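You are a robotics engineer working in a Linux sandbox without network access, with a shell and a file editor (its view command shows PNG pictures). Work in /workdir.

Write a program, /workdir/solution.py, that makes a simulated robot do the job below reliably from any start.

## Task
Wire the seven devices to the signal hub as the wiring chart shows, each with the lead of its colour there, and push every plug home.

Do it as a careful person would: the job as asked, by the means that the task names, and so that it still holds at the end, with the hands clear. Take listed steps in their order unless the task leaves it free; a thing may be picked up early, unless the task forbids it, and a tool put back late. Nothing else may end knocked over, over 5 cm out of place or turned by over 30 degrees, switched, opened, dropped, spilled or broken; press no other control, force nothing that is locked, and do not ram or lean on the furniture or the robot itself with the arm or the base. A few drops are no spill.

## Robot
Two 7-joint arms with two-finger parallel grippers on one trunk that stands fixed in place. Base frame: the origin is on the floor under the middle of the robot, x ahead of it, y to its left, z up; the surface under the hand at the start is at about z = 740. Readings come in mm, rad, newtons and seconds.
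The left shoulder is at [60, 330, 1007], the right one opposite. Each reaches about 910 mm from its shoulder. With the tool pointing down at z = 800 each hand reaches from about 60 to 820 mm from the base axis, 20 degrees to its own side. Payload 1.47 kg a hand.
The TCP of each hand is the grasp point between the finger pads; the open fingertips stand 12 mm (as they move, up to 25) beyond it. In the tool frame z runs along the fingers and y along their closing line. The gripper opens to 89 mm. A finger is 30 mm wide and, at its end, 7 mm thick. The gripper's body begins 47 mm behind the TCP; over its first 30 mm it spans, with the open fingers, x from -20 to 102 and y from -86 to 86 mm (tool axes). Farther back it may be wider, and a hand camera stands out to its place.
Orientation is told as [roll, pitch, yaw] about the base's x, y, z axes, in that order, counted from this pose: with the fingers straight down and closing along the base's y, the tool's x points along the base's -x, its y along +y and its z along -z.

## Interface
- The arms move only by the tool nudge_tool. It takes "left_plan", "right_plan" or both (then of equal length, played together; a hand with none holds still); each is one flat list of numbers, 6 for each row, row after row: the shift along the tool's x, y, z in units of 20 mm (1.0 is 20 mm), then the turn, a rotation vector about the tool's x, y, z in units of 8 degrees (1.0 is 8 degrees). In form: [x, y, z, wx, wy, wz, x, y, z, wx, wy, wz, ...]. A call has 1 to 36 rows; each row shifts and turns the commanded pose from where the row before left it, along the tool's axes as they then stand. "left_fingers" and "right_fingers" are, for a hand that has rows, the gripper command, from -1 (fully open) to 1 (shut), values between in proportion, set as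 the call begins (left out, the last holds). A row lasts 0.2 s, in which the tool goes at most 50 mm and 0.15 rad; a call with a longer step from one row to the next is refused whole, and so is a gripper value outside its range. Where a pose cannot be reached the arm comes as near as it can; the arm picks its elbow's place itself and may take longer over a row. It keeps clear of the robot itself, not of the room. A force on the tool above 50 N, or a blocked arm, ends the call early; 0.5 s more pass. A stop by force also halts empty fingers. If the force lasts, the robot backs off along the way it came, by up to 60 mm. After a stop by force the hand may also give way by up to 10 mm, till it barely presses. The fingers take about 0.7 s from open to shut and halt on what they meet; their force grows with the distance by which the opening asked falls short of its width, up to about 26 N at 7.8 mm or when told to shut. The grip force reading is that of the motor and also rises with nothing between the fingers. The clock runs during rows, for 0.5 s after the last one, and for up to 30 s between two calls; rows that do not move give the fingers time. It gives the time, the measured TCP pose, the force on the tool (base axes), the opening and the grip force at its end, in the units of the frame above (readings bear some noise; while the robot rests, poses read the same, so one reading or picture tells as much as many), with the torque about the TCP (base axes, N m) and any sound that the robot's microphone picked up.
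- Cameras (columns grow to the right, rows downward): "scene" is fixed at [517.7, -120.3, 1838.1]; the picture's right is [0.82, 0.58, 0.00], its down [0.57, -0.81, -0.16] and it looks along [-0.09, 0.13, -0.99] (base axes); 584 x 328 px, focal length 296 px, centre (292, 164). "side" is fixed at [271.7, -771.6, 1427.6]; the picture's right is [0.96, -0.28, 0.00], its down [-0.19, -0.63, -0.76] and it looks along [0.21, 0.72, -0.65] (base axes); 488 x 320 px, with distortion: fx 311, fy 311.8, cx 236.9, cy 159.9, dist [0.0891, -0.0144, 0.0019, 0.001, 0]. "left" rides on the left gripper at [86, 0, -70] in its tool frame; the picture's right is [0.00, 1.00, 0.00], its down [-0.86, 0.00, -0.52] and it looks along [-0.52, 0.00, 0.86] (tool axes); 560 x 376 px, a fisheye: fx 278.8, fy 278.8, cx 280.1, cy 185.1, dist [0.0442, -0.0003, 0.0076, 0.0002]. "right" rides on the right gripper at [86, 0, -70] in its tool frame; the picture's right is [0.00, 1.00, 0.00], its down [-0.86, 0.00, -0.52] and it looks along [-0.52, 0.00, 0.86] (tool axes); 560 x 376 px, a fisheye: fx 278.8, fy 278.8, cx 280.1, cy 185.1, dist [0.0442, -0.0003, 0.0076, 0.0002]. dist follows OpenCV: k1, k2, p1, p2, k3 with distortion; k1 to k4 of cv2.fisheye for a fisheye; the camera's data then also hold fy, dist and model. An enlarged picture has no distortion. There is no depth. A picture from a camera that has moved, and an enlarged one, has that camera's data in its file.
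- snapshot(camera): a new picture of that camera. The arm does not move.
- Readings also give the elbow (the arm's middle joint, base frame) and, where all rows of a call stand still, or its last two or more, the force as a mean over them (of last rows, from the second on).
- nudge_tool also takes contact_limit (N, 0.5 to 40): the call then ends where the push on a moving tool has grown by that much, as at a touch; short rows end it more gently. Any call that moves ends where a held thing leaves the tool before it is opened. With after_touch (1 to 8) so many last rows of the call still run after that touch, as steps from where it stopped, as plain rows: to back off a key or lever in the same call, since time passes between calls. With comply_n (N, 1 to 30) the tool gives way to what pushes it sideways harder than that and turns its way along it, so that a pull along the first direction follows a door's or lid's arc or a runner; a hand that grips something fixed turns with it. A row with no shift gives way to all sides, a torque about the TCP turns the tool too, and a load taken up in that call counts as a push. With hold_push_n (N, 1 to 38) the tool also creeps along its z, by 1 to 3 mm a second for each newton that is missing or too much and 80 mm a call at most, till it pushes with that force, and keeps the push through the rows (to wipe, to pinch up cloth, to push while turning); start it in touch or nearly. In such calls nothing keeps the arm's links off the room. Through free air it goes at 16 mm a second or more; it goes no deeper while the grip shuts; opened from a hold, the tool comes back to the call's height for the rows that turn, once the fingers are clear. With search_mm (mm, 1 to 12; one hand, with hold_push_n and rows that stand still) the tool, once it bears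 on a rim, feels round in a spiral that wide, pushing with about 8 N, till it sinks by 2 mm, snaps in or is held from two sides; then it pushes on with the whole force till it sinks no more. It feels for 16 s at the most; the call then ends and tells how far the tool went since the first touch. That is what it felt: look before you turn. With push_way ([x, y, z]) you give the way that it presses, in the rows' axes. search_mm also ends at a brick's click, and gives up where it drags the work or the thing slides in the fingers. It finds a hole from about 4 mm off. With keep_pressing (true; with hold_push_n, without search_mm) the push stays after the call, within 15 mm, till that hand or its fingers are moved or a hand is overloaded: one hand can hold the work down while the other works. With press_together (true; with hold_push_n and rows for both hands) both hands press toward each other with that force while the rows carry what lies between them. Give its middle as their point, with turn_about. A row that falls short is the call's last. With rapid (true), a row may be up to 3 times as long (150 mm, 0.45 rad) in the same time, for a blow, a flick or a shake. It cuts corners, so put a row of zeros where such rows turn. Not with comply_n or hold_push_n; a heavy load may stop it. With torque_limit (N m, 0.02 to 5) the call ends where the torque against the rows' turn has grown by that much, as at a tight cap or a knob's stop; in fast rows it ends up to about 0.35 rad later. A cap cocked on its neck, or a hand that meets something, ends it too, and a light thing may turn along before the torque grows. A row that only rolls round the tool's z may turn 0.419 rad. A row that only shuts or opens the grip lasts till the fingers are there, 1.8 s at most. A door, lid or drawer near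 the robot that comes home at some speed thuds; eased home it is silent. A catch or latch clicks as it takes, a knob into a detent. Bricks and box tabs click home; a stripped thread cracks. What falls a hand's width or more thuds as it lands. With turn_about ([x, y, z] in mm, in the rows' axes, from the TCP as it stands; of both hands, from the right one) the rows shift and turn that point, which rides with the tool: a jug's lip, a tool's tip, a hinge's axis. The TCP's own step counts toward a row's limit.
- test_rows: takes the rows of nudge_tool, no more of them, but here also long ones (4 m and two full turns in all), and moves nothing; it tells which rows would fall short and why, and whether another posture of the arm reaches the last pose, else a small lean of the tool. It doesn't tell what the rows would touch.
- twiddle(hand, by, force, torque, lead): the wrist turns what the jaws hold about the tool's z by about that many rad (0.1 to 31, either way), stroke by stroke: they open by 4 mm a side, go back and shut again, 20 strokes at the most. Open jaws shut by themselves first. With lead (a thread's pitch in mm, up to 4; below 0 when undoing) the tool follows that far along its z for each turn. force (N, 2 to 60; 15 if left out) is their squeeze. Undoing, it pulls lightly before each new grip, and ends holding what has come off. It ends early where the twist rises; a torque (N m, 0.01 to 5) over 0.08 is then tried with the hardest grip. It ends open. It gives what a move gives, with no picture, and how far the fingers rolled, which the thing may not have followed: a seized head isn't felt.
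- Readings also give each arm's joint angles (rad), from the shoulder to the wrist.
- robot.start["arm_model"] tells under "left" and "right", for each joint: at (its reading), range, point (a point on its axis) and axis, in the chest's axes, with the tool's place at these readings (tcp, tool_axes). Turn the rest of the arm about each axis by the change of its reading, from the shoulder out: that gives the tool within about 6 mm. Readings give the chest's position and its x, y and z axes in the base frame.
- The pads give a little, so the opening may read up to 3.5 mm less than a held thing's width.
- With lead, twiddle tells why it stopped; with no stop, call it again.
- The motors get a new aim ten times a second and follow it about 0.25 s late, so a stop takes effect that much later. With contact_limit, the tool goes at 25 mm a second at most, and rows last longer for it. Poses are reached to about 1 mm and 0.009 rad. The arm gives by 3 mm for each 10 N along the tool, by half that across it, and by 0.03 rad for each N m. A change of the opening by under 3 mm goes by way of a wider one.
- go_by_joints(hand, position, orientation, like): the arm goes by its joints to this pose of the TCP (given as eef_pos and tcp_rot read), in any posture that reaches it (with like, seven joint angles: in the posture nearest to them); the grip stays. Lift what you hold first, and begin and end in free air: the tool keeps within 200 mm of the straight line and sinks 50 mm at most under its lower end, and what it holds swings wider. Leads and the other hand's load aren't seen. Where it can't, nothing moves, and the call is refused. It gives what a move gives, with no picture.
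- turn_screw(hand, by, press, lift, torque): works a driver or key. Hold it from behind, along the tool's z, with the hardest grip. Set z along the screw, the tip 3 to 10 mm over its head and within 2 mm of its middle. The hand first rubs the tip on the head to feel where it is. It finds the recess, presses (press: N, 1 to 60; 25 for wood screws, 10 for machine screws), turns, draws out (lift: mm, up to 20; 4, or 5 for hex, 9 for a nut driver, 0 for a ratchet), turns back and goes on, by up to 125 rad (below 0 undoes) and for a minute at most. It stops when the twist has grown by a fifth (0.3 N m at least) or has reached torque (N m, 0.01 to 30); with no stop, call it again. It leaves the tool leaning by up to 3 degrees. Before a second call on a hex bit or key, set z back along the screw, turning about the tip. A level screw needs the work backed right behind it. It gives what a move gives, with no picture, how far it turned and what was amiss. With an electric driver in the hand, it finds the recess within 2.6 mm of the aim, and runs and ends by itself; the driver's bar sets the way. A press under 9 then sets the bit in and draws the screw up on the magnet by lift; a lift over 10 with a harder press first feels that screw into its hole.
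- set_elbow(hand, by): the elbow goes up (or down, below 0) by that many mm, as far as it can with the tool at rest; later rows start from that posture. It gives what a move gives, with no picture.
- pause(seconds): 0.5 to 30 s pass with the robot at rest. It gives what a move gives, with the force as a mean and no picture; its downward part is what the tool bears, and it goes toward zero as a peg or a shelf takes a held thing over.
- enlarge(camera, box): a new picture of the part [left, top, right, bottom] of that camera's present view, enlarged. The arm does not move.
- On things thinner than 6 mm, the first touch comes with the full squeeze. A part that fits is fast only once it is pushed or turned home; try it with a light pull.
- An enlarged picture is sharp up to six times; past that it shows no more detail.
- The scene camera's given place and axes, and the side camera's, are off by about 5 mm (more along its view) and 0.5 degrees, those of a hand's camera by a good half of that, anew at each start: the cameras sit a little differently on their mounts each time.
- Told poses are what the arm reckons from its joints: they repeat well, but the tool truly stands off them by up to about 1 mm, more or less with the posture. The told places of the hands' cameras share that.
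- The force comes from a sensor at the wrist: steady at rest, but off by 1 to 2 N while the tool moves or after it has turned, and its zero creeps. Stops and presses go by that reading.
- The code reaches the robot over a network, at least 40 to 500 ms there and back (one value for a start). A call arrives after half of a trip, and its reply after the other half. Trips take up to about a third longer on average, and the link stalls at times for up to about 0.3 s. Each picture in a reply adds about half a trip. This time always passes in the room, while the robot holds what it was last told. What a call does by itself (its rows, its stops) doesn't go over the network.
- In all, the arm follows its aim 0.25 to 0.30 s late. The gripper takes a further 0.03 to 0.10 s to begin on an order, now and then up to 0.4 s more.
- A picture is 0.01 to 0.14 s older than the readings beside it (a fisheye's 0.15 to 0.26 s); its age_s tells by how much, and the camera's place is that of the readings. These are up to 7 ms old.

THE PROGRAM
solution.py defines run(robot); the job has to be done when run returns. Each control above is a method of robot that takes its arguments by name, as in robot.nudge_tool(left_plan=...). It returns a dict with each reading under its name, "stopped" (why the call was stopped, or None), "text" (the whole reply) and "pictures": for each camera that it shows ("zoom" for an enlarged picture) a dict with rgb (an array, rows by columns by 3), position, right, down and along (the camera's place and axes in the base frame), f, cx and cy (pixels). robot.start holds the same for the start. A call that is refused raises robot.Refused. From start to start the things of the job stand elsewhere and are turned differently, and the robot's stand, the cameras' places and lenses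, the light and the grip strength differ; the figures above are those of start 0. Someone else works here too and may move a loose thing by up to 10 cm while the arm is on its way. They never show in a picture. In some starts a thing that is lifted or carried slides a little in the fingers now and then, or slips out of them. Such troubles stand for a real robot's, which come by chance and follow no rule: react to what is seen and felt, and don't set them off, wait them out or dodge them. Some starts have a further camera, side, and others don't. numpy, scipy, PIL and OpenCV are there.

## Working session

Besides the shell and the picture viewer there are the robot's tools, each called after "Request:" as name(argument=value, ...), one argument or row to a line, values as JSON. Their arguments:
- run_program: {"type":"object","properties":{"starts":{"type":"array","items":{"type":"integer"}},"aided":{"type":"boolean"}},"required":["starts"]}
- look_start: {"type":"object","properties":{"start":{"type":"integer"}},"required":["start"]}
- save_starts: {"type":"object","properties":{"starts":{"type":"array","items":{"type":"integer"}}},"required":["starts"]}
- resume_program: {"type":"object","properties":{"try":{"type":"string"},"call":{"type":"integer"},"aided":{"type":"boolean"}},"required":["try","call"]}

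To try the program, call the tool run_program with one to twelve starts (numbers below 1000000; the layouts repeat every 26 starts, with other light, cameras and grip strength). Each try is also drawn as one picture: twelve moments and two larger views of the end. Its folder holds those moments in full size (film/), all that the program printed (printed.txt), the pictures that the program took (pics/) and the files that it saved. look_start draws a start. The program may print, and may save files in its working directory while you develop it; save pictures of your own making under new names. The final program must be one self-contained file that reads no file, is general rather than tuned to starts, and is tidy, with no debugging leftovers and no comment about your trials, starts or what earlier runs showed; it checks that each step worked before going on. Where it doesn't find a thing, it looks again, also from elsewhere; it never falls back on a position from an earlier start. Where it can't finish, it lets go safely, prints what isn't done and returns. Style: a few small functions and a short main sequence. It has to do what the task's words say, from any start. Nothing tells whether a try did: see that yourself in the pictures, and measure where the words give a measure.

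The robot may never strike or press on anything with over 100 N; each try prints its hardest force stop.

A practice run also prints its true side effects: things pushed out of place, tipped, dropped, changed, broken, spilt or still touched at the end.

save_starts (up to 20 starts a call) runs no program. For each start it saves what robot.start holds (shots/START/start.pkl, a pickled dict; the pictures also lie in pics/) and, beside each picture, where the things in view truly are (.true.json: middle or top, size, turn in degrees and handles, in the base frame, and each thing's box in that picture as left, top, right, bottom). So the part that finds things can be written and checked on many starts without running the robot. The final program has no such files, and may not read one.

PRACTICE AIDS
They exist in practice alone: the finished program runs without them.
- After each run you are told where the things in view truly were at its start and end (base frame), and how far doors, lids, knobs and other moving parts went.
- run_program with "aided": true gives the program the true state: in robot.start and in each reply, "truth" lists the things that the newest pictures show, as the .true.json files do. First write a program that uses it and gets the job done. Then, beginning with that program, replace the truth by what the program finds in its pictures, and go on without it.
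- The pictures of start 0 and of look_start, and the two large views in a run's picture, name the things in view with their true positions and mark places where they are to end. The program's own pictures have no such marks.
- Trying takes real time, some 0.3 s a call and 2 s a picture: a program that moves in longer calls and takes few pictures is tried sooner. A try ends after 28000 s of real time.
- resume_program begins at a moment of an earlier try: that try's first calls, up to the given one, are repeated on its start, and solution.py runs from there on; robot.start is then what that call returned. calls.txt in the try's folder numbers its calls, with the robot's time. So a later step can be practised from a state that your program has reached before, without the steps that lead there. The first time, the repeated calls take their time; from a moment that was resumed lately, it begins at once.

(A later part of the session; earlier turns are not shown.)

```bash
cd /workdir; cat solution.py | sed -n 1,560p
```

```text
"""Wires seven devices to the signal hub as the wiring chart shows."""
import re
from collections import Counter
from contextlib import suppress
from dataclasses import dataclass, replace
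from itertools import permutations, product
from math import prod

import cv2
import numpy as np
from scipy.optimize import linear_sum_assignment
from scipy.spatial.transform import Rotation

# Lengths are in mm and angles in rad; places are in the base frame unless said otherwise.
X, Y, Z = np.eye(3)
TABLE = 740.0
SOCKET_HEIGHT = 33.0
FINGER_TIP = 25.6          # nearly shut fingertips beyond the TCP
FULL_OPENING = 88.9
SHOULDER = np.array([60.0, 330.0, 1007.0])
FLANGE, ARM_LENGTH = 247.0, 625.0
WRIST_END, WRIST_RANGE = 0.58, 5.7
UPRIGHT = [-1.3, 0.05, 1.45, 1.2, -0.05, 1.95, -3.0]       # joint angles from which the elbow can go any way
ELBOW_OUT = [-1.64, 1.25, 2.34, 1.94, -0.91, 2.1, -2.53]   # joint angles far from the joints' ends
CAMERA_MOUNT = dict(position=np.array([86.3, 0, -70.0]), right=Y,
                    down=np.array([-0.856, 0, -0.517]), along=np.array([-0.517, 0, 0.856]))


class Trouble(Exception):
    """A step did not work."""


# ---------------------------------------------------------------- geometry and pictures

def pose_axes(yaw, pitch):
    """A thing's forward, left and up."""
    return Rotation.from_euler("yz", np.stack([-np.asarray(pitch), yaw], -1)).as_matrix()


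def heading(yaw):
    return np.array([np.cos(yaw), np.sin(yaw), 0.0])


def wrap(angle):
    return (angle + np.pi) % (2 * np.pi) - np.pi


def project(camera, points):
    d = np.asarray(points, float) - camera["position"]
    scale = camera["f"] / np.maximum(d @ camera["along"], 1e-3)
    return np.stack([scale * (d @ camera["right"]) + camera["cx"], scale * (d @ camera["down"]) + camera["cy"]], -1)


def sample(image, pixels, outside=None):
    """The image's values at (..., n, 2) pixel places."""
    flat = np.asarray(pixels, np.float32).reshape(-1, pixels.shape[-2], 2)
    border = cv2.BORDER_REPLICATE if outside is None else cv2.BORDER_CONSTANT
    values = cv2.remap(image, flat[..., 0], flat[..., 1], cv2.INTER_LINEAR, borderMode=border,
                       borderValue=(outside or 0,) * 4)
    return values.reshape(pixels.shape[:-1] + image.shape[2:])


def grid(origin, down, right, shape):
    return origin + np.arange(shape[0])[:, None, None] * down + np.arange(shape[1])[None, :, None] * right


def blur(image, sigma):
    return cv2.GaussianBlur(image.astype(np.float32), (0, 0), sigma)


def maximise(score, start, spread, rounds=10, tries=300):
    """Cross-entropy search; score rates a whole array of guesses at once."""
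    rng = np.random.default_rng(0)
    mean, cov = np.asarray(start, float), np.diag(np.square(spread))
    for _ in range(rounds):
        guesses = rng.multivariate_normal(mean, cov, tries)
        best = guesses[np.argsort(-score(guesses))[:tries // 10]]
        mean, cov = best.mean(0), 1.2 * np.cov(best.T) + 0.1 * cov
    return mean, float(score(mean[None])[0])


# ---------------------------------------------------------------- the hands

@dataclass
class Pose:
    """A hand's pose. The yaw is not wrapped, for the wrist reaches some headings only the long way round."""
    position: np.ndarray
    yaw: float = 0.0
    tilt: float = 0.0
    roll: float = 0.0

    def __post_init__(self):
        self.position = np.array(self.position, float)
        self.angles = np.array([self.yaw, self.tilt, self.roll])
        self.axes = Rotation.from_euler("xyz", [self.roll, -self.tilt, self.yaw]).as_matrix() * [-1, 1, -1]

    def __add__(self, shift):
        return replace(self, position=self.position + shift)

    def __sub__(self, shift):
        return self + -shift


def plan_rows(pose, waypoints, step):
    """Rows of nudge_tool that lead from a pose through the waypoints."""
    rows = []
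    for goal in waypoints:
        way, turn = goal.position - pose.position, goal.angles - pose.angles
        count = int(np.ceil(max(np.linalg.norm(way) / step, np.linalg.norm(turn) / 0.14, 1e-6)))
        for _ in range(count):
            after = Pose(pose.position + way / count, *(pose.angles + turn / count))
            rotation = Rotation.from_matrix(pose.axes.T @ after.axes).as_rotvec(degrees=True)
            rows.append(np.r_[pose.axes.T @ way / count / 20, rotation / 8])
            pose = after
    return rows


def finger_command(opening):
    return float(np.clip(1 - 2 * opening / FULL_OPENING, -1, 1))


class Hand:
    def __init__(self, robot, name):
        self.robot, self.name = robot, name
        self.side = 1 if name == "left" else -1
        self.parked, self.upright = Pose([400, 450 * self.side, 1100]), Pose([480, 300 * self.side, 1250])
        self.lens = robot.start["pictures"][name]
        self.camera_error = np.zeros(3)
        self.other = None
        self.heard = Counter()
        self.read(robot.start)

    def read(self, reply):
        roll, pitch, yaw = reply[self.name + "_tcp_rot"]
        joints = reply[self.name + "_joint angles"]
        wound = self.side * (joints[4] + joints[6] + 3)
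        self.pose = Pose(reply[self.name + "_eef_pos"], wound + wrap(yaw - wound), -pitch, roll)
        self.position, self.axes = self.pose.position, self.pose.axes
        self.opening = reply[self.name + "_opening"]
        self.heard.update(re.findall(r"\w+", " ".join(re.findall(r"heard:(.*)", reply["text"]))))

    def reaches(self, pose, margin=0):
        fingers = pose.axes[:, 2]
        wrist = pose.position - FLANGE * fingers - SHOULDER * [1, self.side, 1]
        along = wrist @ fingers
        return np.hypot(along, np.linalg.norm(wrist - along * fingers) - 76) < ARM_LENGTH - margin

    def wrist_end(self, position):
        """The yaw at which the wrist's range begins there; it goes on toward the hand's own side."""
        return -self.side * (np.arctan2(SHOULDER[1] - self.side * position[1], position[0] - SHOULDER[0]) + WRIST_END)

    def nearest_yaw(self, position, yaw):
        """The yaw nearest to the given heading that the wrist can take there."""
        end = self.wrist_end(position)
        return end + self.side * np.clip(wrap(self.side * (yaw - end) - WRIST_RANGE / 2) + WRIST_RANGE / 2, 0, WRIST_RANGE)

    def move(self, *waypoints, **options):
        """Goes through the waypoints; tells why it stopped early, else None."""
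        return move_hands({self: waypoints}, **options)

    def shift(self, by, **options):
        return self.move(self.pose + by, **options)

    def travel(self, *waypoints, **options):
        """A move through free air that has to arrive."""
        self.check_arrival(waypoints[-1], self.move(*waypoints, **options))

    def approach(self, pose):
        """Goes to a pose while the other hand makes way."""
        self.check_arrival(pose, move_hands({self: [pose], self.other: [self.other.parked]}, rest=2))

    def check_arrival(self, pose, stopped):
        distance, turn = np.linalg.norm(self.position - pose.position), np.linalg.norm(self.pose.angles - pose.angles)
        if stopped or distance > 10 or turn > 0.1:
            raise Trouble(f"the {self.name} hand did not arrive ({stopped or 'out of reach'})")

    def take_posture(self, position, joints):
        """Goes there by the joints, pointing down; tells whether that was possible."""
        try:
            reply = self.robot.go_by_joints(hand=self.name, position=position.tolist(), orientation=[0, 0, 0], like=joints)
        except self.robot.Refused:
            return False
        self.read(reply)
        return True

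    def look(self, point, radius):
        """An enlarged picture of the surroundings of a point, with the camera's true place."""
        ray = self.axes.T @ (point - self.position) - CAMERA_MOUNT["position"]
        across = np.array([ray @ CAMERA_MOUNT["right"], ray @ CAMERA_MOUNT["down"]])
        angle = np.arctan2(np.linalg.norm(across), ray @ CAMERA_MOUNT["along"])
        size = np.array(self.lens["rgb"].shape[1::-1])
        half = min(self.lens["f"] * np.arctan(radius / np.linalg.norm(ray)), size[1] / 2)
        centre = [self.lens["cx"], self.lens["cy"]] + self.lens["f"] * angle * across / (np.linalg.norm(across) + 1e-9)
        centre = np.clip(centre, half, size - half)
        box = [int(round(v)) for v in np.r_[centre - half, centre + half]]
        picture = self.robot.enlarge(camera=self.name, box=box)["pictures"]["zoom"]
        return {**picture, "position": picture["position"] + self.axes @ self.camera_error}


def move_hands(ways, opening=None, step=45, rest=0, **options):
    """Moves one or both hands through their waypoints, then rests for some rows."""
    plans = {hand: plan_rows(hand.pose, way, step) for hand, way in ways.items()}
    count = max(1, max(len(rows) for rows in plans.values()) + rest)
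    for first in range(0, count, 36):
        arguments = dict(options)
        for hand, rows in plans.items():
            rows = (rows + [np.zeros(6)] * count)[first:min(first + 36, count)]
            arguments[hand.name + "_plan"] = np.concatenate(rows).tolist()
            if opening is not None:
                arguments[hand.name + "_fingers"] = finger_command(opening)
        try:
            reply = hand.robot.nudge_tool(**arguments)
        except hand.robot.Refused as refusal:
            raise Trouble(f"a move was refused ({refusal})") from refusal
        for hand in plans:
            hand.read(reply)
        if reply["stopped"]:
            break
    return reply["stopped"]


def settle(poses, **options):
    """Moves the hands to poses that point down and puts the elbows out, away from the joints' ends."""
    with suppress(Trouble):
        move_hands({hand: [pose] for hand, pose in poses.items()}, **options)
    for hand, pose in poses.items():
        if not hand.take_posture(pose.position, ELBOW_OUT):
            hand.take_posture(hand.upright.position, UPRIGHT)
            hand.take_posture(pose.position, ELBOW_OUT)


def park(hands, **options):
    settle({hand: hand.parked for hand in hands}, **options)


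def find_camera_error(picture):
    """How far the camera sits off its told place (tool axes), from the outline of the fingers 60 mm apart."""
    camera = {**picture, **CAMERA_MOUNT}
    image = np.log(blur(picture["rgb"].max(2), 0.8) + 8)
    edges = []
    for s in (-1, 1):
        edges += [(15, s * y, 19.5, 0, 0, 1) for y in np.linspace(32.8, 36.2, 8)]
        edges += [(15, s * 36.75, z, 0, s, 0) for z in np.linspace(4.5, 18.5, 12)]
        edges += [(x, s * 30.2, 21.4, 0, -s, 0) for x in np.linspace(-11, 11, 10)]
        edges += [(-16.3, s * 30.2, z, 0, -s, 0) for z in np.linspace(5.5, 14.5, 6)]
    points, normals = np.hsplit(np.array(edges), 2)

    def contrast(errors):
        def seen(offset):
            return sample(image, project(camera, points + offset * normals - errors[:, None]))
        return np.mean([np.tanh(seen(k) - seen(-k)).mean(1) for k in (0.25, 0.7, 1.5, 3)], 0)

    return maximise(contrast, [0, 0, 0], [3, 3, 3])


# ---------------------------------------------------------------- the row of sockets

LABEL_POINTS = grid(29 * Z + 23 * Y, -0.25 * Z, -0.25 * Y, (52, 184))      # from the middle of the socket under the label


@dataclass
class Socket:
    centre: np.ndarray
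    label: np.ndarray
    lead: str = None
    seated: bool = False
    gap: float = 0.0          # how far its plug is from home
    repairs: int = 0


def is_mat(rgb):
    r, g, b = np.moveaxis(rgb.astype(np.float32), -1, 0)
    green = (g > 1.2 * r + 4) & (g > b)
    return green & (g - r > 0.25 * np.median(np.r_[g[green], 100]))


def find_front(pictures):
    """The x at which the mat ends at the feet of hub and devices, and the y of the middle of their row."""
    points = grid(np.array([450, 650, TABLE]), X, -2 * Y, (400, 650))
    mat = seen = 0
    for picture in pictures:
        pixels = project(picture, points)
        inside = sample(np.ones(picture["rgb"].shape[:2], np.float32), pixels, 0) > 0.99
        mat, seen = mat + (is_mat(sample(picture["rgb"], pixels)) & inside), seen + inside
    mat = (mat > 0).astype(np.float32)
    drop = cv2.filter2D(mat, -1, np.r_[np.ones(12), -np.ones(12)][:, None] / 12) * (seen > 0)
    row = int(np.argmax(drop.sum(1)))
    feet = np.flatnonzero(drop[max(row - 8, 0):row + 8].max(0) > 0.8)
    if len(feet) < 100:
        raise Trouble("the hub and the devices are not in view")
    return points[row, 0, 0], points[0, np.percentile(feet, [3, 97]).astype(int), 1].mean()


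def ring_contrast(camera, centres):
    """How well a socket's metal ring and dark hole fit the picture at each of the centres."""
    image = np.log(blur(camera["rgb"].mean(2), 0.7) + 10)
    turn = np.linspace(0, 2 * np.pi, 32, endpoint=False)
    spokes = np.cos(turn)[:, None] * Y + np.sin(turn)[:, None] * Z

    def seen(radius):
        return sample(image, project(camera, centres[:, None] + radius * spokes))

    ring = np.tanh(3 * np.abs(2 * seen(8.4) - seen(7.0) - seen(9.8)) - 3 * np.abs(seen(7.0) - seen(9.8)))
    hole = np.tanh(2 * (seen(5.3) - seen(3.5)))
    return (ring + hole).mean(1)


def find_sockets(pictures, front):
    """The sockets in the pictures from left to right, each with the label over it."""
    found = []
    for picture in pictures:
        corner = np.array([front, picture["position"][1] + 165, TABLE + SOCKET_HEIGHT + 6])
        centres = grid(corner, -0.5 * Z, -0.5 * Y, (25, 660))
        score = ring_contrast(picture, centres.reshape(-1, 3)).reshape(centres.shape[:2]).astype(np.float32)
        peaks = (score == cv2.dilate(score, np.ones((49, 81)))) & (score > 0.6)
        for centre in centres[peaks]:
            aside = abs(centre[1] - picture["position"][1])
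            found.append((aside, Socket(centre, sample(picture["rgb"], project(picture, centre + LABEL_POINTS)).mean(2))))
    sockets = []
    for _, socket in sorted(found, key=lambda entry: entry[0]):
        if all(abs(socket.centre[1] - other.centre[1]) > 20 for other in sockets):
            sockets.append(socket)
    return sorted(sockets, key=lambda socket: -socket.centre[1])


def locate_by_label(picture, socket):
    """Where the picture shows a socket that a plug may hide."""
    image, points = blur(picture["rgb"].mean(2), 1.5), LABEL_POINTS[1::3, 1::3].reshape(-1, 3)
    label = blur(socket.label, 1.5)[1::3, 1::3].ravel()

    def likeness(centres):
        seen = sample(image, project(picture, centres[:, None] + points))
        return seen @ (label - label.mean()) / (seen.std(1) + 1e-6)

    return maximise(likeness, socket.centre, [0.01, 2, 2])[0]


def calibrate_cameras(hands, place):
    move_hands({hand: [Pose(place * [1, hand.side, 1])] for hand in hands}, opening=60, rest=2)
    for hand in hands:
        picture = hand.robot.enlarge(camera=hand.name, box=[160, 136, 400, 376])["pictures"]["zoom"]
        hand.camera_error, _ = find_camera_error(picture)


def survey_row(hands, aside):
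    """The sockets from left to right, seen from places that are shifted aside by the given length."""
    move_hands({hand: [Pose([420, 210 * hand.side + aside, 1020], tilt=0.35)] for hand in hands}, opening=0, rest=1)
    front, middle = find_front([hand.look(np.array([650, hand.position[1], TABLE]), 1000) for hand in hands])
    calibrate_cameras(hands, np.array([front - 230, 250 + aside, 850]))
    pictures = []
    for places in ((290, -95), (95, -290)):
        move_hands({hand: [Pose([front - 95, middle + aside + y, 888], tilt=0.55)] for hand, y in zip(hands, places)},
                   opening=0, rest=2)
        pictures += [hand.look(np.array([front, hand.position[1], 780]), 170) for hand in hands]
    sockets = find_sockets(pictures, front)
    if not sockets:
        raise Trouble("no socket is in view")
    x, _, z = np.mean([picture["position"] for picture in pictures], 0)
    height = np.median([socket.centre[2] for socket in sockets])
    return find_sockets(pictures, x + (front - x) * (z - TABLE - SOCKET_HEIGHT) / (z - height))


# ---------------------------------------------------------------- the wiring chart

ROW_HEIGHTS = 33.3 * np.arange(3, -4, -1)      # on the board, from its middle row
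NAME_MIDDLE, PORT_MIDDLE = 147.5, -154.5       # on the board, to the left of its middle
INKS = dict(red=(0.9, 0.2, 0.2), orange=(1, 0.55, 0.2), yellow=(1, 0.85, 0.2), blue=(0.25, 0.4, 0.85),
            black=(0.25, 0.25, 0.25), grey=(0.68, 0.68, 0.7), white=(1, 1, 1))


def find_chart(picture, pose):
    """The board's pose near the given one, from the edges of its colour bars and dark port boxes."""
    edges = []
    for row, s in product(ROW_HEIGHTS, (-1, 1)):
        edges += [(0, y, row + 13 * s, 0, 0, s) for y in (-135, -142, -168, -175)]
        edges += [(0, y, row + 7 * s, 0, 0, s) for y in (100, 50, -60, -120)]
        edges += [(0, y, row + z * s, 0, way, 0) for y, z, way in ((-180, 2, -1), (-180, 8, -1), (-129, 10, 1), (106, 3, 1))]
    points, normals = np.hsplit(np.array(edges, float), 2)
    image = np.log(blur(picture["rgb"].min(2), 0.7) + 15)

    def contrast(poses, widths):
        turns = pose_axes(poses[:, 3], poses[:, 4]).swapaxes(1, 2)

        def seen(offset):
            return sample(image, project(picture, poses[:, None, :3] + (points + offset * normals) @ turns))
        return np.mean([np.tanh(2 * (seen(width) - seen(-width))).mean(1) for width in widths], 0)

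    rough, _ = maximise(lambda poses: contrast(poses, [3.5]), pose, [25, 90, 4, 0.12, 0.02], tries=5000)
    pose, fit = maximise(lambda poses: contrast(poses, [0.7, 1.5]), rough, [4, 3, 2, 0.03, 0.02])
    if fit < 0.25:
        raise Trouble("the wiring chart is not in view")
    return pose


def lettering(image):
    """The dark letters in a grey picture, cut to their outline and scaled to one size, and how wide they are."""
    ink = (image < np.mean(np.percentile(image, [3, 90]))).astype(np.uint8)
    _, parts, stats, _ = cv2.connectedComponentsWithStats(ink)
    border = np.r_[parts[0], parts[-1], parts[:, 0], parts[:, -1]]
    large = stats[:, [cv2.CC_STAT_WIDTH, cv2.CC_STAT_HEIGHT]].min(1) > 0.2 * len(image)
    letters = (ink > 0) & ~np.isin(parts, border) & large[parts]
    left, top, width, height = cv2.boundingRect(letters.astype(np.uint8))
    if not width:
        raise Trouble("a label cannot be read")
    shape = blur(cv2.resize(letters[top:top + height, left:left + width].astype(np.float32), (64, 24)), 1.2).ravel()
    shape -= shape.mean()
    return shape / (np.linalg.norm(shape) + 1e-6), width / height


def read_chart(hand, row_middle, aside):
    """The colours of the chart's rows, and pictures of their device names followed by their port numbers."""
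    hand.approach(Pose([row_middle[0] - 120, row_middle[1] + aside, 1113], tilt=0.8))
    pose = np.r_[row_middle + [180, 0, 119], 0, -0.52]
    for radius in (1000, 270):
        picture = hand.look(pose[:3], radius)
        pose = find_chart(picture, pose)
    _, left, up = pose_axes(*pose[3:]).T

    def cells(middle, width, height, lift=0):
        corners = pose[:3] + (middle + width / 2) * left + (ROW_HEIGHTS[:, None] + lift + height / 2) * up
        return np.array([sample(picture["rgb"], project(picture, grid(corner, -up / 4, -left / 4, (4 * height, 4 * width))))
                         for corner in corners])

    bars, paper = np.median(cells(65, 60, 6), (1, 2)), np.median(cells(65, 60, 4, lift=16.6), (1, 2))
    _, inks = linear_sum_assignment(np.linalg.norm((bars / paper)[:, None] - list(INKS.values()), axis=-1))
    return [list(INKS)[k] for k in inks], [*cells(NAME_MIDDLE, 80, 23).mean(-1), *-cells(PORT_MIDDLE, 30, 23).mean(-1)]


def assign_leads(sockets, colours, entries):
    """Gives each socket the lead of the chart's row that shows its label."""
    labels = [lettering(socket.label) for socket in sockets]
    likeness = np.array([[shape @ other - 0.5 * abs(np.log(width / other_width)) for other, other_width in labels]
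                         for shape, width in map(lettering, entries)])
    rows, matches = linear_sum_assignment(-likeness)
    if len(sockets) != len(entries) or likeness[rows, matches].min() < 0.4:
        raise Trouble("the chart's entries do not match the labels")
    for colour, match in zip(2 * colours, matches):
        sockets[match].lead = colour


def survey(hands):
    """The sockets with the lead that each is to get; looks again from elsewhere if something cannot be read."""
    for aside in (0, 25, -25, 45):
        park(hands)
        try:
            sockets = survey_row(hands, aside)
            middle = np.mean([socket.centre for socket in sockets], 0)
            assign_leads(sockets, *read_chart(hands[int(middle[1] + 2 * aside < 0)], middle, 2 * aside))
            return sockets
        except Trouble as trouble:
            print("Looking again:", trouble)
    return []


# ---------------------------------------------------------------- the leads on the mat

LEADS = list(INKS)
MAT = len(LEADS)
PLUG_RADIUS = 7.5


@dataclass
class Part:
    """A plug, or a stretch of cable, that lies on the mat."""
    lead: str
    centre: np.ndarray
    yaw: float
    score: float
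    pitch: float = 0.0


def classify(picture):
    """For each pixel the index of the lead whose colour it has, or MAT. Where glare pales the mat, less green will do."""
    rgb, lead_width = picture["rgb"], int(24 * picture["f"] / (picture["position"][2] - TABLE))
    mat_brightness = float(np.median(np.r_[rgb[is_mat(rgb), 1], 100]))
    colours = blur(rgb, 0.6) / mat_brightness
    hue, saturation, value = np.moveaxis(cv2.cvtColor(colours, cv2.COLOR_RGB2HSV), -1, 0)
    r, g, b = np.moveaxis(colours, -1, 0)
    bare = cv2.morphologyEx(blur(g - r, 2), cv2.MORPH_CLOSE, np.ones((lead_width, lead_width), np.uint8))
    green = (g - r > np.clip(0.55 * bare, 0.1, 0.28 * np.minimum(g + 0.3, 1))) & (g + 0.05 > b)
    vivid = (saturation > 0.35) & (saturation * value > 0.25)
    by_hue = np.array([0, 1, 2, MAT, 3, 0])[np.digitize(hue, [13, 40, 100, 195, 290])]
    white = np.clip(min(235, 4.7 * mat_brightness ** 0.75) / mat_brightness, 1, 2)
    return np.select([green, vivid], [MAT, by_hue], 4 + np.digitize(g, [0.72, white]))


def plug_pattern(strips):
    """Weights of the lead's own colour and of bare mat around the middle of a plug's body, as seen from above."""
    own = (strips(-9, 9, 0, 6) + 0.3 * strips(-20, -12, 0, 3) + 0.3 * strips(-36, -22, 0, 2) - strips(-10, 12, 11, 15)
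           - 0.5 * strips(-32, -19, 7, 11) - 0.3 * strips(14, 30, 0, 5) - 0.3 * strips(36, 44, 0, 6))
    return own, -0.5 * strips(12, 20, 0, 5) - 0.2 * strips(22, 28, 0, 2.5)


def cable_pattern(strips):
    """The same for a stretch of cable with room for the fingers on both sides."""
    return 0.5 * strips(-20, 20, 0, 1.6), 0.6 * strips(-24, 24, 6, 24)


def distinct(candidates):
    """The best candidates that do not overlap, two of a colour at most."""
    parts = []
    for part in sorted(candidates, key=lambda part: -part.score):
        offsets = [(part.centre - other.centre) @ pose_axes(other.yaw, 0.0) for other in parts]
        if (all(abs(along) > 32 or abs(across) > 11 for along, across, _ in offsets)
                and sum(other.lead == part.lead for other in parts) < 2):
            parts.append(part)
    return parts


class ColourMap:
    """The mat from above, as some pictures show it: one layer for each lead's colour and one for the mat."""
    CELL = 1.5

    def __init__(self, pictures, corner, size):
        self.corner = np.array([*corner, TABLE + PLUG_RADIUS])
        self.points = grid(self.corner, -self.CELL * X, -self.CELL * Y, [int(side / self.CELL) for side in size])
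        self.layers = np.zeros((MAT + 1, *self.points.shape[:2]), np.float32)
        nearest = np.full(self.points.shape[:2], np.inf)
        for picture in pictures:
            labels, pixels = classify(picture), project(picture, self.points)
            layers = np.array([sample((labels == k).astype(np.float32), pixels, 0) for k in range(MAT + 1)])
            distance = np.where(layers.sum(0) > 0.99, np.linalg.norm(self.points - picture["position"], axis=-1), np.inf)
            self.layers = np.where(distance < nearest, layers, self.layers)
            nearest = np.minimum(nearest, distance)

    def at(self, image, points):
        return sample(image, (self.corner - points)[..., 1::-1] / self.CELL, 0)

    def on_mat(self):
        outline = cv2.findNonZero((blur(self.layers[MAT], 2) > 0.9).astype(np.uint8))
        inside = np.zeros(self.points.shape[:2], np.uint8)
        return (inside if outline is None else cv2.fillConvexPoly(inside, cv2.convexHull(outline), 1)) > 0

    def find(self, pattern, leads):
        """All places where one of the leads fits the pattern."""
        reach = 30
        yaws = np.radians(np.arange(-180, 180, 7.5))[:, None]
        back, right = np.mgrid[-reach:reach + 1, -reach:reach + 1].reshape(2, -1) * self.CELL
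        along, across = -back * np.cos(yaws) - right * np.sin(yaws), abs(back * np.sin(yaws) - right * np.cos(yaws))

        def strips(start, end, inner, outer):
            inside = (along >= start) & (along <= end) & (across >= inner) & (across <= outer)
            return (inside / inside.sum(1, keepdims=True)).astype(np.float32).T

        own, mat = pattern(strips)
        padded = np.pad(self.layers, ((0, 0), (reach, reach), (reach, reach)), mode="edge")
        windows = np.lib.stride_tricks.sliding_window_view(padded, (2 * reach + 1,) * 2, (1, 2))
        on_mat, parts = self.on_mat(), []
        for lead in leads:
            index = LEADS.index(lead)
            solid = blur(self.layers[index], 2.7 if pattern is plug_pattern else 0.7) > 0.6
            rows, columns = np.nonzero(solid & on_mat)
            scores = (windows[index, rows, columns].reshape(-1, back.size) @ own
                      + windows[MAT, rows, columns].reshape(-1, back.size) @ mat)
            parts += [Part(lead, self.points[rows[k], columns[k]], yaws[scores[k].argmax(), 0], scores[k].max())
                      for k in np.flatnonzero(scores.max(1, initial=0) > 0.95)]
        return parts

    def clutter(self, plug):
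        """Grows with what lies on a plug's body, or beside it where the fingers go."""
```

```bash
cd /workdir; cat solution.py | sed -n 560,1090p
```

```text
        """Grows with what lies on a plug's body, or beside it where the fingers go."""
        def share(layer, along, across):
            a, s = np.meshgrid(np.linspace(*along, 20), np.outer([1, -1], np.linspace(*across, 8)))
            points = plug.centre + a[..., None] * heading(plug.yaw) + s[..., None] * heading(plug.yaw + np.pi / 2)
            return self.at(self.layers[layer], points).mean()

        return 6 * (1 - share(LEADS.index(plug.lead), (-9, 9), (0, 5))) + 4 * (1 - share(MAT, (-17, 15), (12, 24)))


# ---------------------------------------------------------------- a plug from close by

PLUG_COLLAR, PLUG_TIP = 21.0, 30.4             # from the middle of the body; the plug goes in up to its collar
RING_DEPTH = 1.0                               # a collar that is home sits this deep in the socket's ring
PLUG_IN_HAND = np.array([-1.3, 0.0, 22.4])     # that middle in the tool frame
TILT = 0.17                                    # the hand leans back from a plug that it holds by this much


def body_edges():
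    """Points on the edges of a plug's eight-sided body. Each has a place and a tangent, both as a length along the plug
    and a complex number across it, then the way it faces, and the least cosine of that to the view at which it shows."""
    corners = np.outer(1j ** np.arange(4), [7.5 + 5j, 5 + 7.5j]).ravel()
    edges = []
    for k, (corner, side) in enumerate(zip(corners, np.roll(corners, -1) - corners)):
        way = side / abs(side)
        edges += [(a, corner, 1, 0, np.exp(1j * np.pi * (k + 0.5) / 4), -0.38) for a in (-7, 0, 7)]
        for share in (0.2, 0.5, 0.8) if abs(side) > 5 else (0.5,):
            edges += [(a, corner + share * side, 0, way, -1j * way, least) for a, least in ((-11, -1), (11, 0))]
    return edges


def round_edges():
    """The same for the outlines of boot, collar and pin, seen from behind and above."""
    edges = []
    for s in (-1, 1):
        edges += [(a, s * (7.07 + 0.17 * a), 1, 0.17 * s, 1, -1) for a in (-20, -18, -16)]
        edges += [(a, s * radius, 1, 0, 1, -1) for a, radius in ((19, 7), (29.5, 4))]
        for a, radius, turns in ((-21, 3.5, (0.3, 0.9)), (PLUG_COLLAR, 7, (0.7, 0.9, 1.1, 1.3)),
                                 (PLUG_TIP, 4, (0.1, 0.3, 0.5, 0.7, 0.9, 1.1))):
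            edges += [(a, 1j * radius * way, 0, way, 1, -1) for way in np.exp(1j * s * np.array(turns))]
    return edges


PLUG_EDGES = np.array([(*edge, False) for edge in body_edges()] + [(*edge, True) for edge in round_edges()]).T


def plug_outline(picture, poses):
    """For each pose (x, y, z, yaw, pitch, roll): the pixels of a plug's edges, their tangents, and whether they show."""
    along, across, forward, sideways, facing, least, is_round = PLUG_EDGES
    axes = pose_axes(poses[:, 3], poses[:, 4])
    view = np.einsum("ni,nij->nj", picture["position"] - poses[:, :3], axes) @ [[0], [1], [1j]]
    roll = np.where(is_round, view / 1j / abs(view), np.exp(1j * poses[:, 5:]))

    def pixels(along, across):
        points = np.stack(np.broadcast_arrays(along.real, (across * roll).real, (across * roll).imag), -1)
        return project(picture, poses[:, None, :3] + points @ axes.swapaxes(1, 2))

    places = pixels(along, across)
    tangents = (pixels(along + forward / 10, across + sideways / 10) - places) @ [10, 10j]
    return places, tangents, np.cos(np.angle(facing * roll / view)) >= least.real


def fit_plug(picture, guess, spread, up_to=PLUG_TIP):
    """The pose near the guessed (x, y, z, yaw, pitch) at which a plug's edges fit the picture, and how well they do."""
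    in_view = PLUG_EDGES[0].real <= up_to
    down, right = np.gradient(np.log(blur(picture["rgb"], 1.3) + 15), axis=(0, 1))
    lines = ((down - 1j * right) ** 2).sum(2)          # points at twice the angle of the edge through each pixel
    lines = np.dstack([lines.real, lines.imag]) / (abs(lines)[..., None] + 4e-4)
    scale = picture["f"] / np.linalg.norm(guess[:3] - picture["position"])
    coarse, fine = blur(lines, 0.8 * scale), blur(lines, 0.25 * scale)

    def agreement(poses, field):
        places, tangents, shown = plug_outline(picture, poses)
        lengths = (sample(field, places) @ [1, -1j] * tangents ** 2 / abs(tangents)).real * shown * in_view
        distances = np.linalg.norm(poses[:, :3] - picture["position"], axis=1)
        return lengths.sum(1) * distances / picture["f"] / 70 - 0.004 * (((poses[:, :5] - guess) / spread) ** 2).sum(1)

    def refine(pitch, roll):
        start = np.r_[guess[:4], guess[4] + pitch * spread[4], roll]
        rough, _ = maximise(lambda poses: agreement(poses, coarse), start, [*spread, 0.1], tries=600, rounds=6)
        return maximise(lambda poses: agreement(poses, fine), rough, np.r_[spread, 0.4] / 4, tries=200)

    pose, fit = max((refine(*start) for start in product((-1.5, 0, 1.5), (0, np.pi / 4))), key=lambda found: found[1])
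    return pose[:5], fit


def at_height(picture, point, height):
    """The place at this height that the picture shows where it shows the point."""
    sight = point - picture["position"]
    return point + sight * (height - point[2]) / sight[2]


def look_closely(hand, part, pattern):
    """A close picture of a part, its colour map, and the part as found in it."""
    picture = hand.look(part.centre, 65)
    colours = ColourMap([picture], part.centre[:2] + 66, (132, 132))
    leads = LEADS if pattern is plug_pattern else [part.lead]
    near = [found for found in colours.find(pattern, leads) if np.linalg.norm(found.centre - part.centre) < 25]
    for seen in distinct(near):
        if seen.lead == part.lead:
            return picture, colours, seen
    raise Trouble(f"the {part.lead} lead is not where it was seen")


def measure_plug(hand, plug):
    """A loose plug as it lies under the hand, pointing either way, and the colour map around it."""
    picture, colours, seen = look_closely(hand, plug, plug_pattern)
    guesses = np.r_[seen.centre, seen.yaw, 0], np.r_[seen.centre + 8 * heading(seen.yaw), seen.yaw + np.pi, 0]
    pose, fit = max((fit_plug(picture, guess, [5, 5, 0.7, 0.12, 0.12]) for guess in guesses), key=lambda found: found[1])
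    if fit < 0.35:
        raise Trouble(f"the {plug.lead} plug cannot be made out")
    pitch = np.clip(pose[4], -0.3, 0.15)
    return Part(plug.lead, at_height(picture, pose[:3], TABLE + PLUG_RADIUS + 15 * abs(pitch)), pose[3], fit, pitch), colours


def aim(hand, socket):
    """The hand's pose with the held plug level and its tip at the socket, and the camera's line of sight to that tip."""
    held = hand.position + hand.axes @ PLUG_IN_HAND
    picture = hand.look(held + 20 * X, 45)
    pose, fit = fit_plug(picture, np.r_[held, 0, 0], [5, 0.6, 2, 0.015, 0.12])
    if fit < 0.38:
        raise Trouble(f"the {socket.lead} plug does not lie well in the fingers")
    mouth, _ = maximise(lambda centres: ring_contrast(picture, centres), socket.centre, [0.01, 2.5, 2.5])
    level = pose_axes(0.0, pose[4]).T
    tip = pose[:3] + pose_axes(*pose[3:]) @ (PLUG_TIP * X)
    sight = level @ (tip - picture["position"])
    return (replace(hand.pose, position=mouth + level @ (hand.position - tip), tilt=hand.pose.tilt - pose[4]),
            sight / np.linalg.norm(sight))


def inspect(hand, socket):
    """Notes whether a plug is in the socket and how far from home (endlessly, if of a wrong colour); gives its middle."""
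    home = socket.centre - PLUG_COLLAR * X
    picture = hand.look(home - 10 * X, 55)
    pose, fit = fit_plug(picture, np.r_[home, 0, 0], [3, 1.5, 0.5, 0.02, 0.035], up_to=PLUG_COLLAR)
    ring = locate_by_label(picture, socket)
    collar = at_height(picture, pose[:3] + pose_axes(*pose[3:]) @ (PLUG_COLLAR * X), ring[2])
    body = project(picture, grid(pose[:3] + [9, 4, PLUG_RADIUS], -X, -Y, (19, 9)))
    own = sample((classify(picture) == LEADS.index(socket.lead)).astype(np.float32), body).mean()
    socket.seated, socket.gap = fit > 0.32, ring[0] + RING_DEPTH - collar[0] if own > 0.3 else np.inf
    return pose[:3]


# ---------------------------------------------------------------- what a hand does with a lead

GRIP_OPENING = 26.0
PLUG_WIDTHS, CABLE_WIDTHS = (13.0, 18.5), (1.0, 7.5)
HANG_HEIGHT, HANG_TILT = 1320.0, 1.0           # held like this, a lead hangs clear of the mat
PUSH, TUG = 19.0, 4.0                          # newtons


def holding_pose(centre, yaw=0.0, pitch=0.0):
    pose = Pose(centre, yaw, TILT + pitch)
    return pose - pose.axes @ PLUG_IN_HAND


def picking_pose(hand, plug):
    return holding_pose(plug.centre, hand.nearest_yaw(plug.centre, plug.yaw), plug.pitch)


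def seated_pose(socket):
    return holding_pose(socket.centre - PLUG_COLLAR * X)


def hanging_pose(spot):
    return Pose([spot[0] + 60, spot[1], HANG_HEIGHT], tilt=HANG_TILT)


def cable_pose(hand, stretch):
    end = hand.wrist_end(stretch.centre) + 0.3 * hand.side
    return Pose([*stretch.centre[:2], TABLE + FINGER_TIP + 1], end + (stretch.yaw - end) % (hand.side * np.pi))


def hover(hand, pose):
    hand.approach(pose + 75 * Z + 15 * pose.axes[:, 0])


def feel_down(hand, pose):
    hand.travel(pose + 26 * Z, rest=1)
    hand.move(pose, step=3, contact_limit=4)
    if hand.position[2] > pose.position[2] + 8:
        raise Trouble("the fingers find no room")


def release(hand):
    hand.move(opening=GRIP_OPENING, rest=2)
    hand.shift(90 * Z - 15 * X, step=25)


def is_holding(hand):
    return CABLE_WIDTHS[0] < hand.opening < PLUG_WIDTHS[1]


def check_grip(hand, widths=PLUG_WIDTHS):
    if not widths[0] < hand.opening < widths[1]:
        release(hand)
        raise Trouble(f"the {hand.name} hand has no proper hold")


def grip_plug(hand, pose):
    """Shuts the fingers on a plug; grips higher if a cable has come between them too."""
    feel_down(hand, pose)
    hand.move(opening=0, rest=2)
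    if hand.opening > PLUG_WIDTHS[1]:
        hand.move(opening=GRIP_OPENING, rest=2)
        hand.shift(max(pose.position[2] + 5 - hand.position[2], 1) * Z)
        hand.move(opening=0, rest=2)
    check_grip(hand)


def grip_cable(hand, stretch):
    hover(hand, cable_pose(hand, stretch))
    _, _, seen = look_closely(hand, stretch, cable_pattern)
    pose = cable_pose(hand, stretch) + (seen.centre - stretch.centre)
    feel_down(hand, pose)
    hand.move(pose, opening=0, rest=2)
    check_grip(hand, CABLE_WIDTHS)


def grip_seated(hand, socket):
    hover(hand, seated_pose(socket))
    centre = inspect(hand, socket)
    if not socket.seated:
        raise Trouble(f"a {socket.lead} plug has come out")
    grip_plug(hand, holding_pose(centre))


def unplug(hand, socket):
    grip_seated(hand, socket)
    hand.shift(-35 * X, step=5)
    socket.seated = False
    check_grip(hand)


def keep_pushing(hand, **options):
    hand.move(hold_push_n=PUSH - 2, push_way=(hand.axes.T @ X).tolist(), **options)


def press_home(hand, socket):
    grip_seated(hand, socket)
    hand.shift(20 * X, step=2.2, contact_limit=PUSH)
    keep_pushing(hand, rest=12)
    release(hand)


def put_down(hand, pose):
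    hand.travel(pose + min(100, hand.position[2] - pose.position[2]) * Z, pose + 22 * Z, step=25)
    hand.move(pose + Z, step=3, contact_limit=3)
    release(hand)


def lift_clear(hand, front, tug):
    """Lifts what the hand holds till the lead hangs free of all others; lays it back if it tugs at one of them."""
    start, (x, y, _) = hand.pose, hand.position
    if hand.move(start + 40 * Z, Pose([min(x, front - 170), y, 1070], tilt=0.5), step=22, contact_limit=tug):
        put_down(hand, start)
        raise Trouble("the lead is caught or has slipped")
    hand.travel(Pose([min(x, front - 200), hand.side * max(hand.side * y, -130), HANG_HEIGHT], tilt=HANG_TILT), step=22)


def lift_a_little(hand, front):
    x, y, z = hand.position
    hand.travel(hand.pose + 40 * (z < 860) * Z, Pose([min(x, front - 110), y, 900], tilt=TILT), step=25)


def lay_free_end(hand, spot, toward):
    """Lowers a hanging lead so that its free plug comes to lie at the spot, pointing at the row."""
    x, y, _ = spot
    hand.travel(hanging_pose(spot), step=14, rest=3)
    hand.travel(Pose([x + 50, y, 1270], tilt=HANG_TILT), Pose([x - 10, y, 1170], tilt=0.8),
                Pose([x - 40, y + 30 * np.sign(toward - y), 1000], tilt=0.4), step=20)


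def plug_in(hand, socket):
    """Feels along the line of sight till the tip meets the socket, then pushes till the plug snaps home."""
    hand.travel(seated_pose(socket) - 70 * X + 100 * Z, step=25)
    for _ in range(2):
        hand.travel(seated_pose(socket) - 40 * X - 3 * Z, step=25, rest=2)
        check_grip(hand)
        mouth, sight = aim(hand, socket)
        hand.travel(mouth - 10 * sight, step=10, rest=2)
        hand.heard["snap"] = 0
        hand.move(mouth + 8 * sight, step=1.6, contact_limit=3)
        hand.shift(22 * X, step=2.2, contact_limit=PUSH)
        if not hand.heard["snap"] and hand.opening > PLUG_WIDTHS[0]:
            keep_pushing(hand, rest=2, search_mm=5)
        if hand.heard["snap"]:
            socket.seated, socket.gap = True, 0.0
            return release(hand)
        hand.shift(-20 * X, step=5)
    raise Trouble(f"the {socket.lead} plug does not go in")


# ---------------------------------------------------------------- what to do next

SNUG, LOOSE = 0.85, 1.7    # a plug seen farther than the first from home is pressed again; past the second it is not home


class Bench:
    def __init__(self, hands, sockets):
        self.hands, self.sockets = hands, sockets
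        self.front, self.middle, _ = np.mean([sockets[0].centre, sockets[-1].centre], 0)
        self.map, self.plugs = None, []
        self.failures, self.setbacks = [], 0

    def ends(self, lead, seated=None):
        return [socket for socket in self.sockets if socket.lead == lead and seated in (None, socket.seated)]

    def hand_for(self, socket):
        return self.hands[int(socket.centre[1] < 0)]

    def look_at_mat(self):
        """Maps the mat and finds the loose plugs; after a setback it looks from another place."""
        aside = (0, 30, -30)[self.setbacks % 3]
        settle({hand: Pose([self.front - 200, self.middle + aside + 235 * hand.side, 1070]) for hand in self.hands},
               opening=GRIP_OPENING)
        views = [[hand.look(np.array([self.front - 185, hand.position[1] + y, TABLE]), 190) for y in (-140, 140)]
                 for hand in self.hands]
        area = (self.front - 12, self.middle + 600), (360, 1200)
        loose = [lead for lead in LEADS if self.ends(lead, False)]
        found = [plug for pictures in views for plug in ColourMap(pictures, *area).find(plug_pattern, loose)]
        self.plugs = distinct([plug for plug in found if plug.centre[0] < self.front - 22])
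        self.map = ColourMap(sum(views, []), *area)

    def clear_spot(self, wish, needed, wanted=None):
        """A place near the wished one with few leads around it that is as needed and, if it can be, as wanted."""
        spots = grid(np.array([self.front - 130, self.middle + 480, TABLE + PLUG_RADIUS]), -15 * X, -10 * Y, (7, 97))
        cost = np.linalg.norm(spots[..., :2] - wish, axis=-1) / 2000 - self.map.at(blur(self.map.layers[MAT], 20), spots)
        spots = list(filter(needed, spots.reshape(-1, 3)[np.argsort(cost.ravel())]))
        if not spots:
            raise Trouble("there is no free place within reach")
        return next(filter(wanted or needed, spots), spots[0])

    def has_failed(self, part):
        return any(lead == part.lead and np.linalg.norm(place - part.centre) < 15 for lead, place in self.failures)

    def can_grip(self, hand, plug, colours):
        """Whether the wrist turns that far without winding up a fixed lead, and gripper and fingers have room."""
        pose, room = picking_pose(hand, plug), self.front - plug.centre[0]
        under_seated = any(socket.seated and room < 70 and abs(socket.centre[1] - plug.centre[1]) < 35
                           for socket in self.sockets)
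        turns = abs(wrap(pose.yaw - plug.yaw)) < 0.3 and (abs(pose.yaw) < np.pi or not self.ends(plug.lead, True))
        return (turns and hand.reaches(pose) and not under_seated and colours.clutter(plug) < 2
                and room > 20 + 70 * abs(np.sin(pose.yaw)) + 115 * max(0, -np.cos(pose.yaw)))

    def burdens(self, leads):
        """For each lead, the least chance that wired leads bury the plugs of later ones if it is wired next."""
        def cover(lead, plug):
            first, second = (socket.centre[1] for socket in self.ends(lead))
            legs = abs(first - second) / 2 * np.interp(self.front - plug.centre[0], [60, 230], [1, 0])
            return np.exp(-((abs(plug.centre[1] - (first + second) / 2) - legs) / 45) ** 2)

        covers = {lead: [{other: cover(other, plug) for other in leads} for plug in self.plugs if plug.lead == lead]
                  for lead in leads}

        def risk(order):
            return sum(prod(min(1, 0.2 + sum(by[other] for other in order[:k])) for by in covers[lead])
                       for k, lead in enumerate(order))

        return {lead: min(risk(order) for order in permutations(leads) if order[0] == lead) for lead in leads}

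    def sockets_for(self, hand, lead):
        """The lead's free sockets within the hand's reach, the one in the hub first."""
        return sorted((socket for socket in self.ends(lead, False) if hand.reaches(seated_pose(socket))),
                      key=lambda socket: abs(socket.centre[1] - self.middle))

    def best_plug(self, leads):
        """The hand and the plug of one of these leads that are the least awkward, if any can be picked up."""
        burdens = self.burdens(leads)

        def cost(choice):
            hand, plug = choice
            return (self.map.clutter(plug) + 2 * burdens[plug.lead] + 0.12 * picking_pose(hand, plug).yaw ** 2
                    + (not self.sockets_for(hand, plug.lead)) - hand.side * plug.centre[1] / 2000)

        return min(((hand, plug) for hand, plug in product(self.hands, self.plugs)
                    if plug.lead in leads and not self.has_failed(plug) and self.can_grip(hand, plug, self.map)),
                   key=cost, default=None)

    def wire_one_end(self):
        """Plugs in one more plug, or brings a lead to lie so that this can be done."""
        if sum(hand.heard.pop("pop", 0) for hand in self.hands):
            self.inspect_all()
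        self.look_at_mat()
        loose = [lead for lead in LEADS if self.ends(lead, False)]
        leads = [lead for lead in loose if self.ends(lead, True)] or loose
        if choice := self.best_plug(leads):
            hand, plug = choice
            self.pick(self.grip_loose, hand, plug)
            self.deliver(hand, plug.lead)
        elif seated := self.ends(leads[0], True):
            hand = self.hand_for(seated[0])
            unplug(hand, seated[0])
            self.lift(hand, leads[0])
            self.deliver(hand, leads[0])
        else:
            self.shake_out(leads)

    def pick(self, grip, hand, part):
        """Grips and lifts a part; if that fails, it is not tried again while it lies there."""
        self.failures.append((part.lead, part.centre))
        grip(hand, part)
        self.lift(hand, part.lead)

    def lift(self, hand, lead):
        if self.ends(lead, True):
            lift_a_little(hand, self.front)
        else:
            lift_clear(hand, self.front, TUG + min(self.setbacks / 2, PUSH))
        self.failures = [failure for failure in self.failures if failure[0] != lead]

    def grip_loose(self, hand, plug):
        for _ in range(2):
            hover(hand, picking_pose(hand, plug))
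            plug, colours = measure_plug(hand, plug)
            if not self.can_grip(hand, plug, colours):
                break
            if abs(picking_pose(hand, plug).yaw - hand.pose.yaw) < 0.5:
                return grip_plug(hand, picking_pose(hand, plug))
        raise Trouble(f"the {plug.lead} plug cannot be gripped as it lies")

    def deliver(self, hand, lead):
        """Takes a held plug to a socket, or toward the other hand. A loose lead's other plug is laid ready first."""
        socket = next(iter(self.sockets_for(hand, lead)), None)
        later = next((end for end in self.ends(lead, False) if end is not socket), socket)
        takers = [taker for taker in self.hands if taker.reaches(seated_pose(later))]

        def handy(spot):
            return any(taker.reaches(holding_pose(spot), margin=35) for taker in takers)

        if not self.ends(lead, True):
            spot = self.clear_spot([self.front - 180, later.centre[1]], lambda spot: (
                hand.reaches(hanging_pose(spot)) and (not socket or 80 < abs(spot[1] - socket.centre[1]) < 230)), handy)
            lay_free_end(hand, spot, socket.centre[1] if socket else hand.side * 1000)
        if socket:
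            plug_in(hand, socket)
        else:
            self.put_aside(hand, lead, handy)

    def put_aside(self, hand, lead=None, wanted=None):
        tethers = [socket.centre[1] for socket in self.ends(lead, True)]
        spot = self.clear_spot(hand.position[:2], lambda spot: (
            hand.reaches(holding_pose(spot)) and 30 < abs(spot[1] - hand.position[1]) < 200
            and all(abs(spot[1] - y) < 280 for y in tethers)), wanted)
        put_down(hand, holding_pose(spot))

    def shake_out(self, leads):
        """Draws a lead whose plugs cannot be gripped out by its cable and lays it down on top of the others."""
        choices = [(-stretch.score + (stretch.centre[0] - hand.side * stretch.centre[1]) / 4000, hand, stretch)
                   for stretch, hand in product(self.map.find(cable_pattern, leads), self.hands)
                   if stretch.centre[0] < self.front - 110 and not self.has_failed(stretch)
                   and hand.reaches(cable_pose(hand, stretch))]
        if not choices:
            self.failures = []
            raise Trouble("no loose lead can be picked up")
        _, hand, stretch = min(choices, key=lambda choice: choice[0])
        self.pick(grip_cable, hand, stretch)
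        wish = [self.front - 130, np.mean([socket.centre[1] for socket in self.ends(stretch.lead)])]
        lay_free_end(hand, self.clear_spot(wish, lambda spot: hand.reaches(hanging_pose(spot))), hand.side * 1000)
        self.put_aside(hand, wanted=lambda spot: hand.side * (spot[1] - hand.position[1]) > 140)

    def let_go(self):
        """Lays down whatever a hand still holds and parks the hands; tries once more from there if need be."""
        for _ in range(2):
            for hand in self.hands:
                with suppress(Trouble):
                    if is_holding(hand):
                        lift_a_little(hand, self.front)
                        self.put_aside(hand)
                with suppress(Trouble):
                    if hand.position[2] < 830:
                        release(hand)
            park(self.hands)
            if not any(map(is_holding, self.hands)):
                return

    def inspect_all(self):
        for places in ((290, -95), (95, -290)):
            ways = {hand: [Pose([self.front - 60, self.middle + y, 940], tilt=0.3)] for hand, y in zip(self.hands, places)}
            move_hands(ways, opening=GRIP_OPENING, rest=2)
            for socket, hand in product(self.sockets, self.hands):
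                if abs(socket.centre[1] - hand.position[1]) < 105:
                    inspect(hand, socket)

    def mend(self):
        """Looks at every socket and sees to the plugs that are not home; tells whether nothing was left to do."""
        self.inspect_all()
        faulty = [socket for socket in self.sockets
                  if socket.seated and socket.repairs < 3 and socket.gap > (LOOSE if socket.repairs else SNUG)]
        for socket in faulty:
            socket.repairs += 1
            if socket.repairs == 1 and socket.gap < PLUG_TIP - PLUG_COLLAR:
                press_home(self.hand_for(socket), socket)
            else:
                unplug(self.hand_for(socket), socket)
                self.let_go()
        return not faulty and all(socket.seated for socket in self.sockets)


# ---------------------------------------------------------------- the job

MOST_STEPS = 60


def wire_all(bench):
    for _ in range(MOST_STEPS):
        try:
            if not all(socket.seated for socket in bench.sockets):
                bench.wire_one_end()
            elif bench.mend():
                return
        except Trouble as trouble:
            print("Trying again:", trouble)
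            bench.setbacks += 1
            bench.let_go()


def run(robot):
    left, right = hands = Hand(robot, "left"), Hand(robot, "right")
    left.other, right.other = right, left
    sockets = survey(hands)
    if sockets:
        wire_all(Bench(hands, sockets))
    park(hands, opening=FULL_OPENING)
    undone = sorted({socket.lead for socket in sockets if not socket.seated or socket.gap > LOOSE}) if sockets else LEADS
    print("Not wired: " + ", ".join(undone) if undone else "All seven leads are wired.")
```

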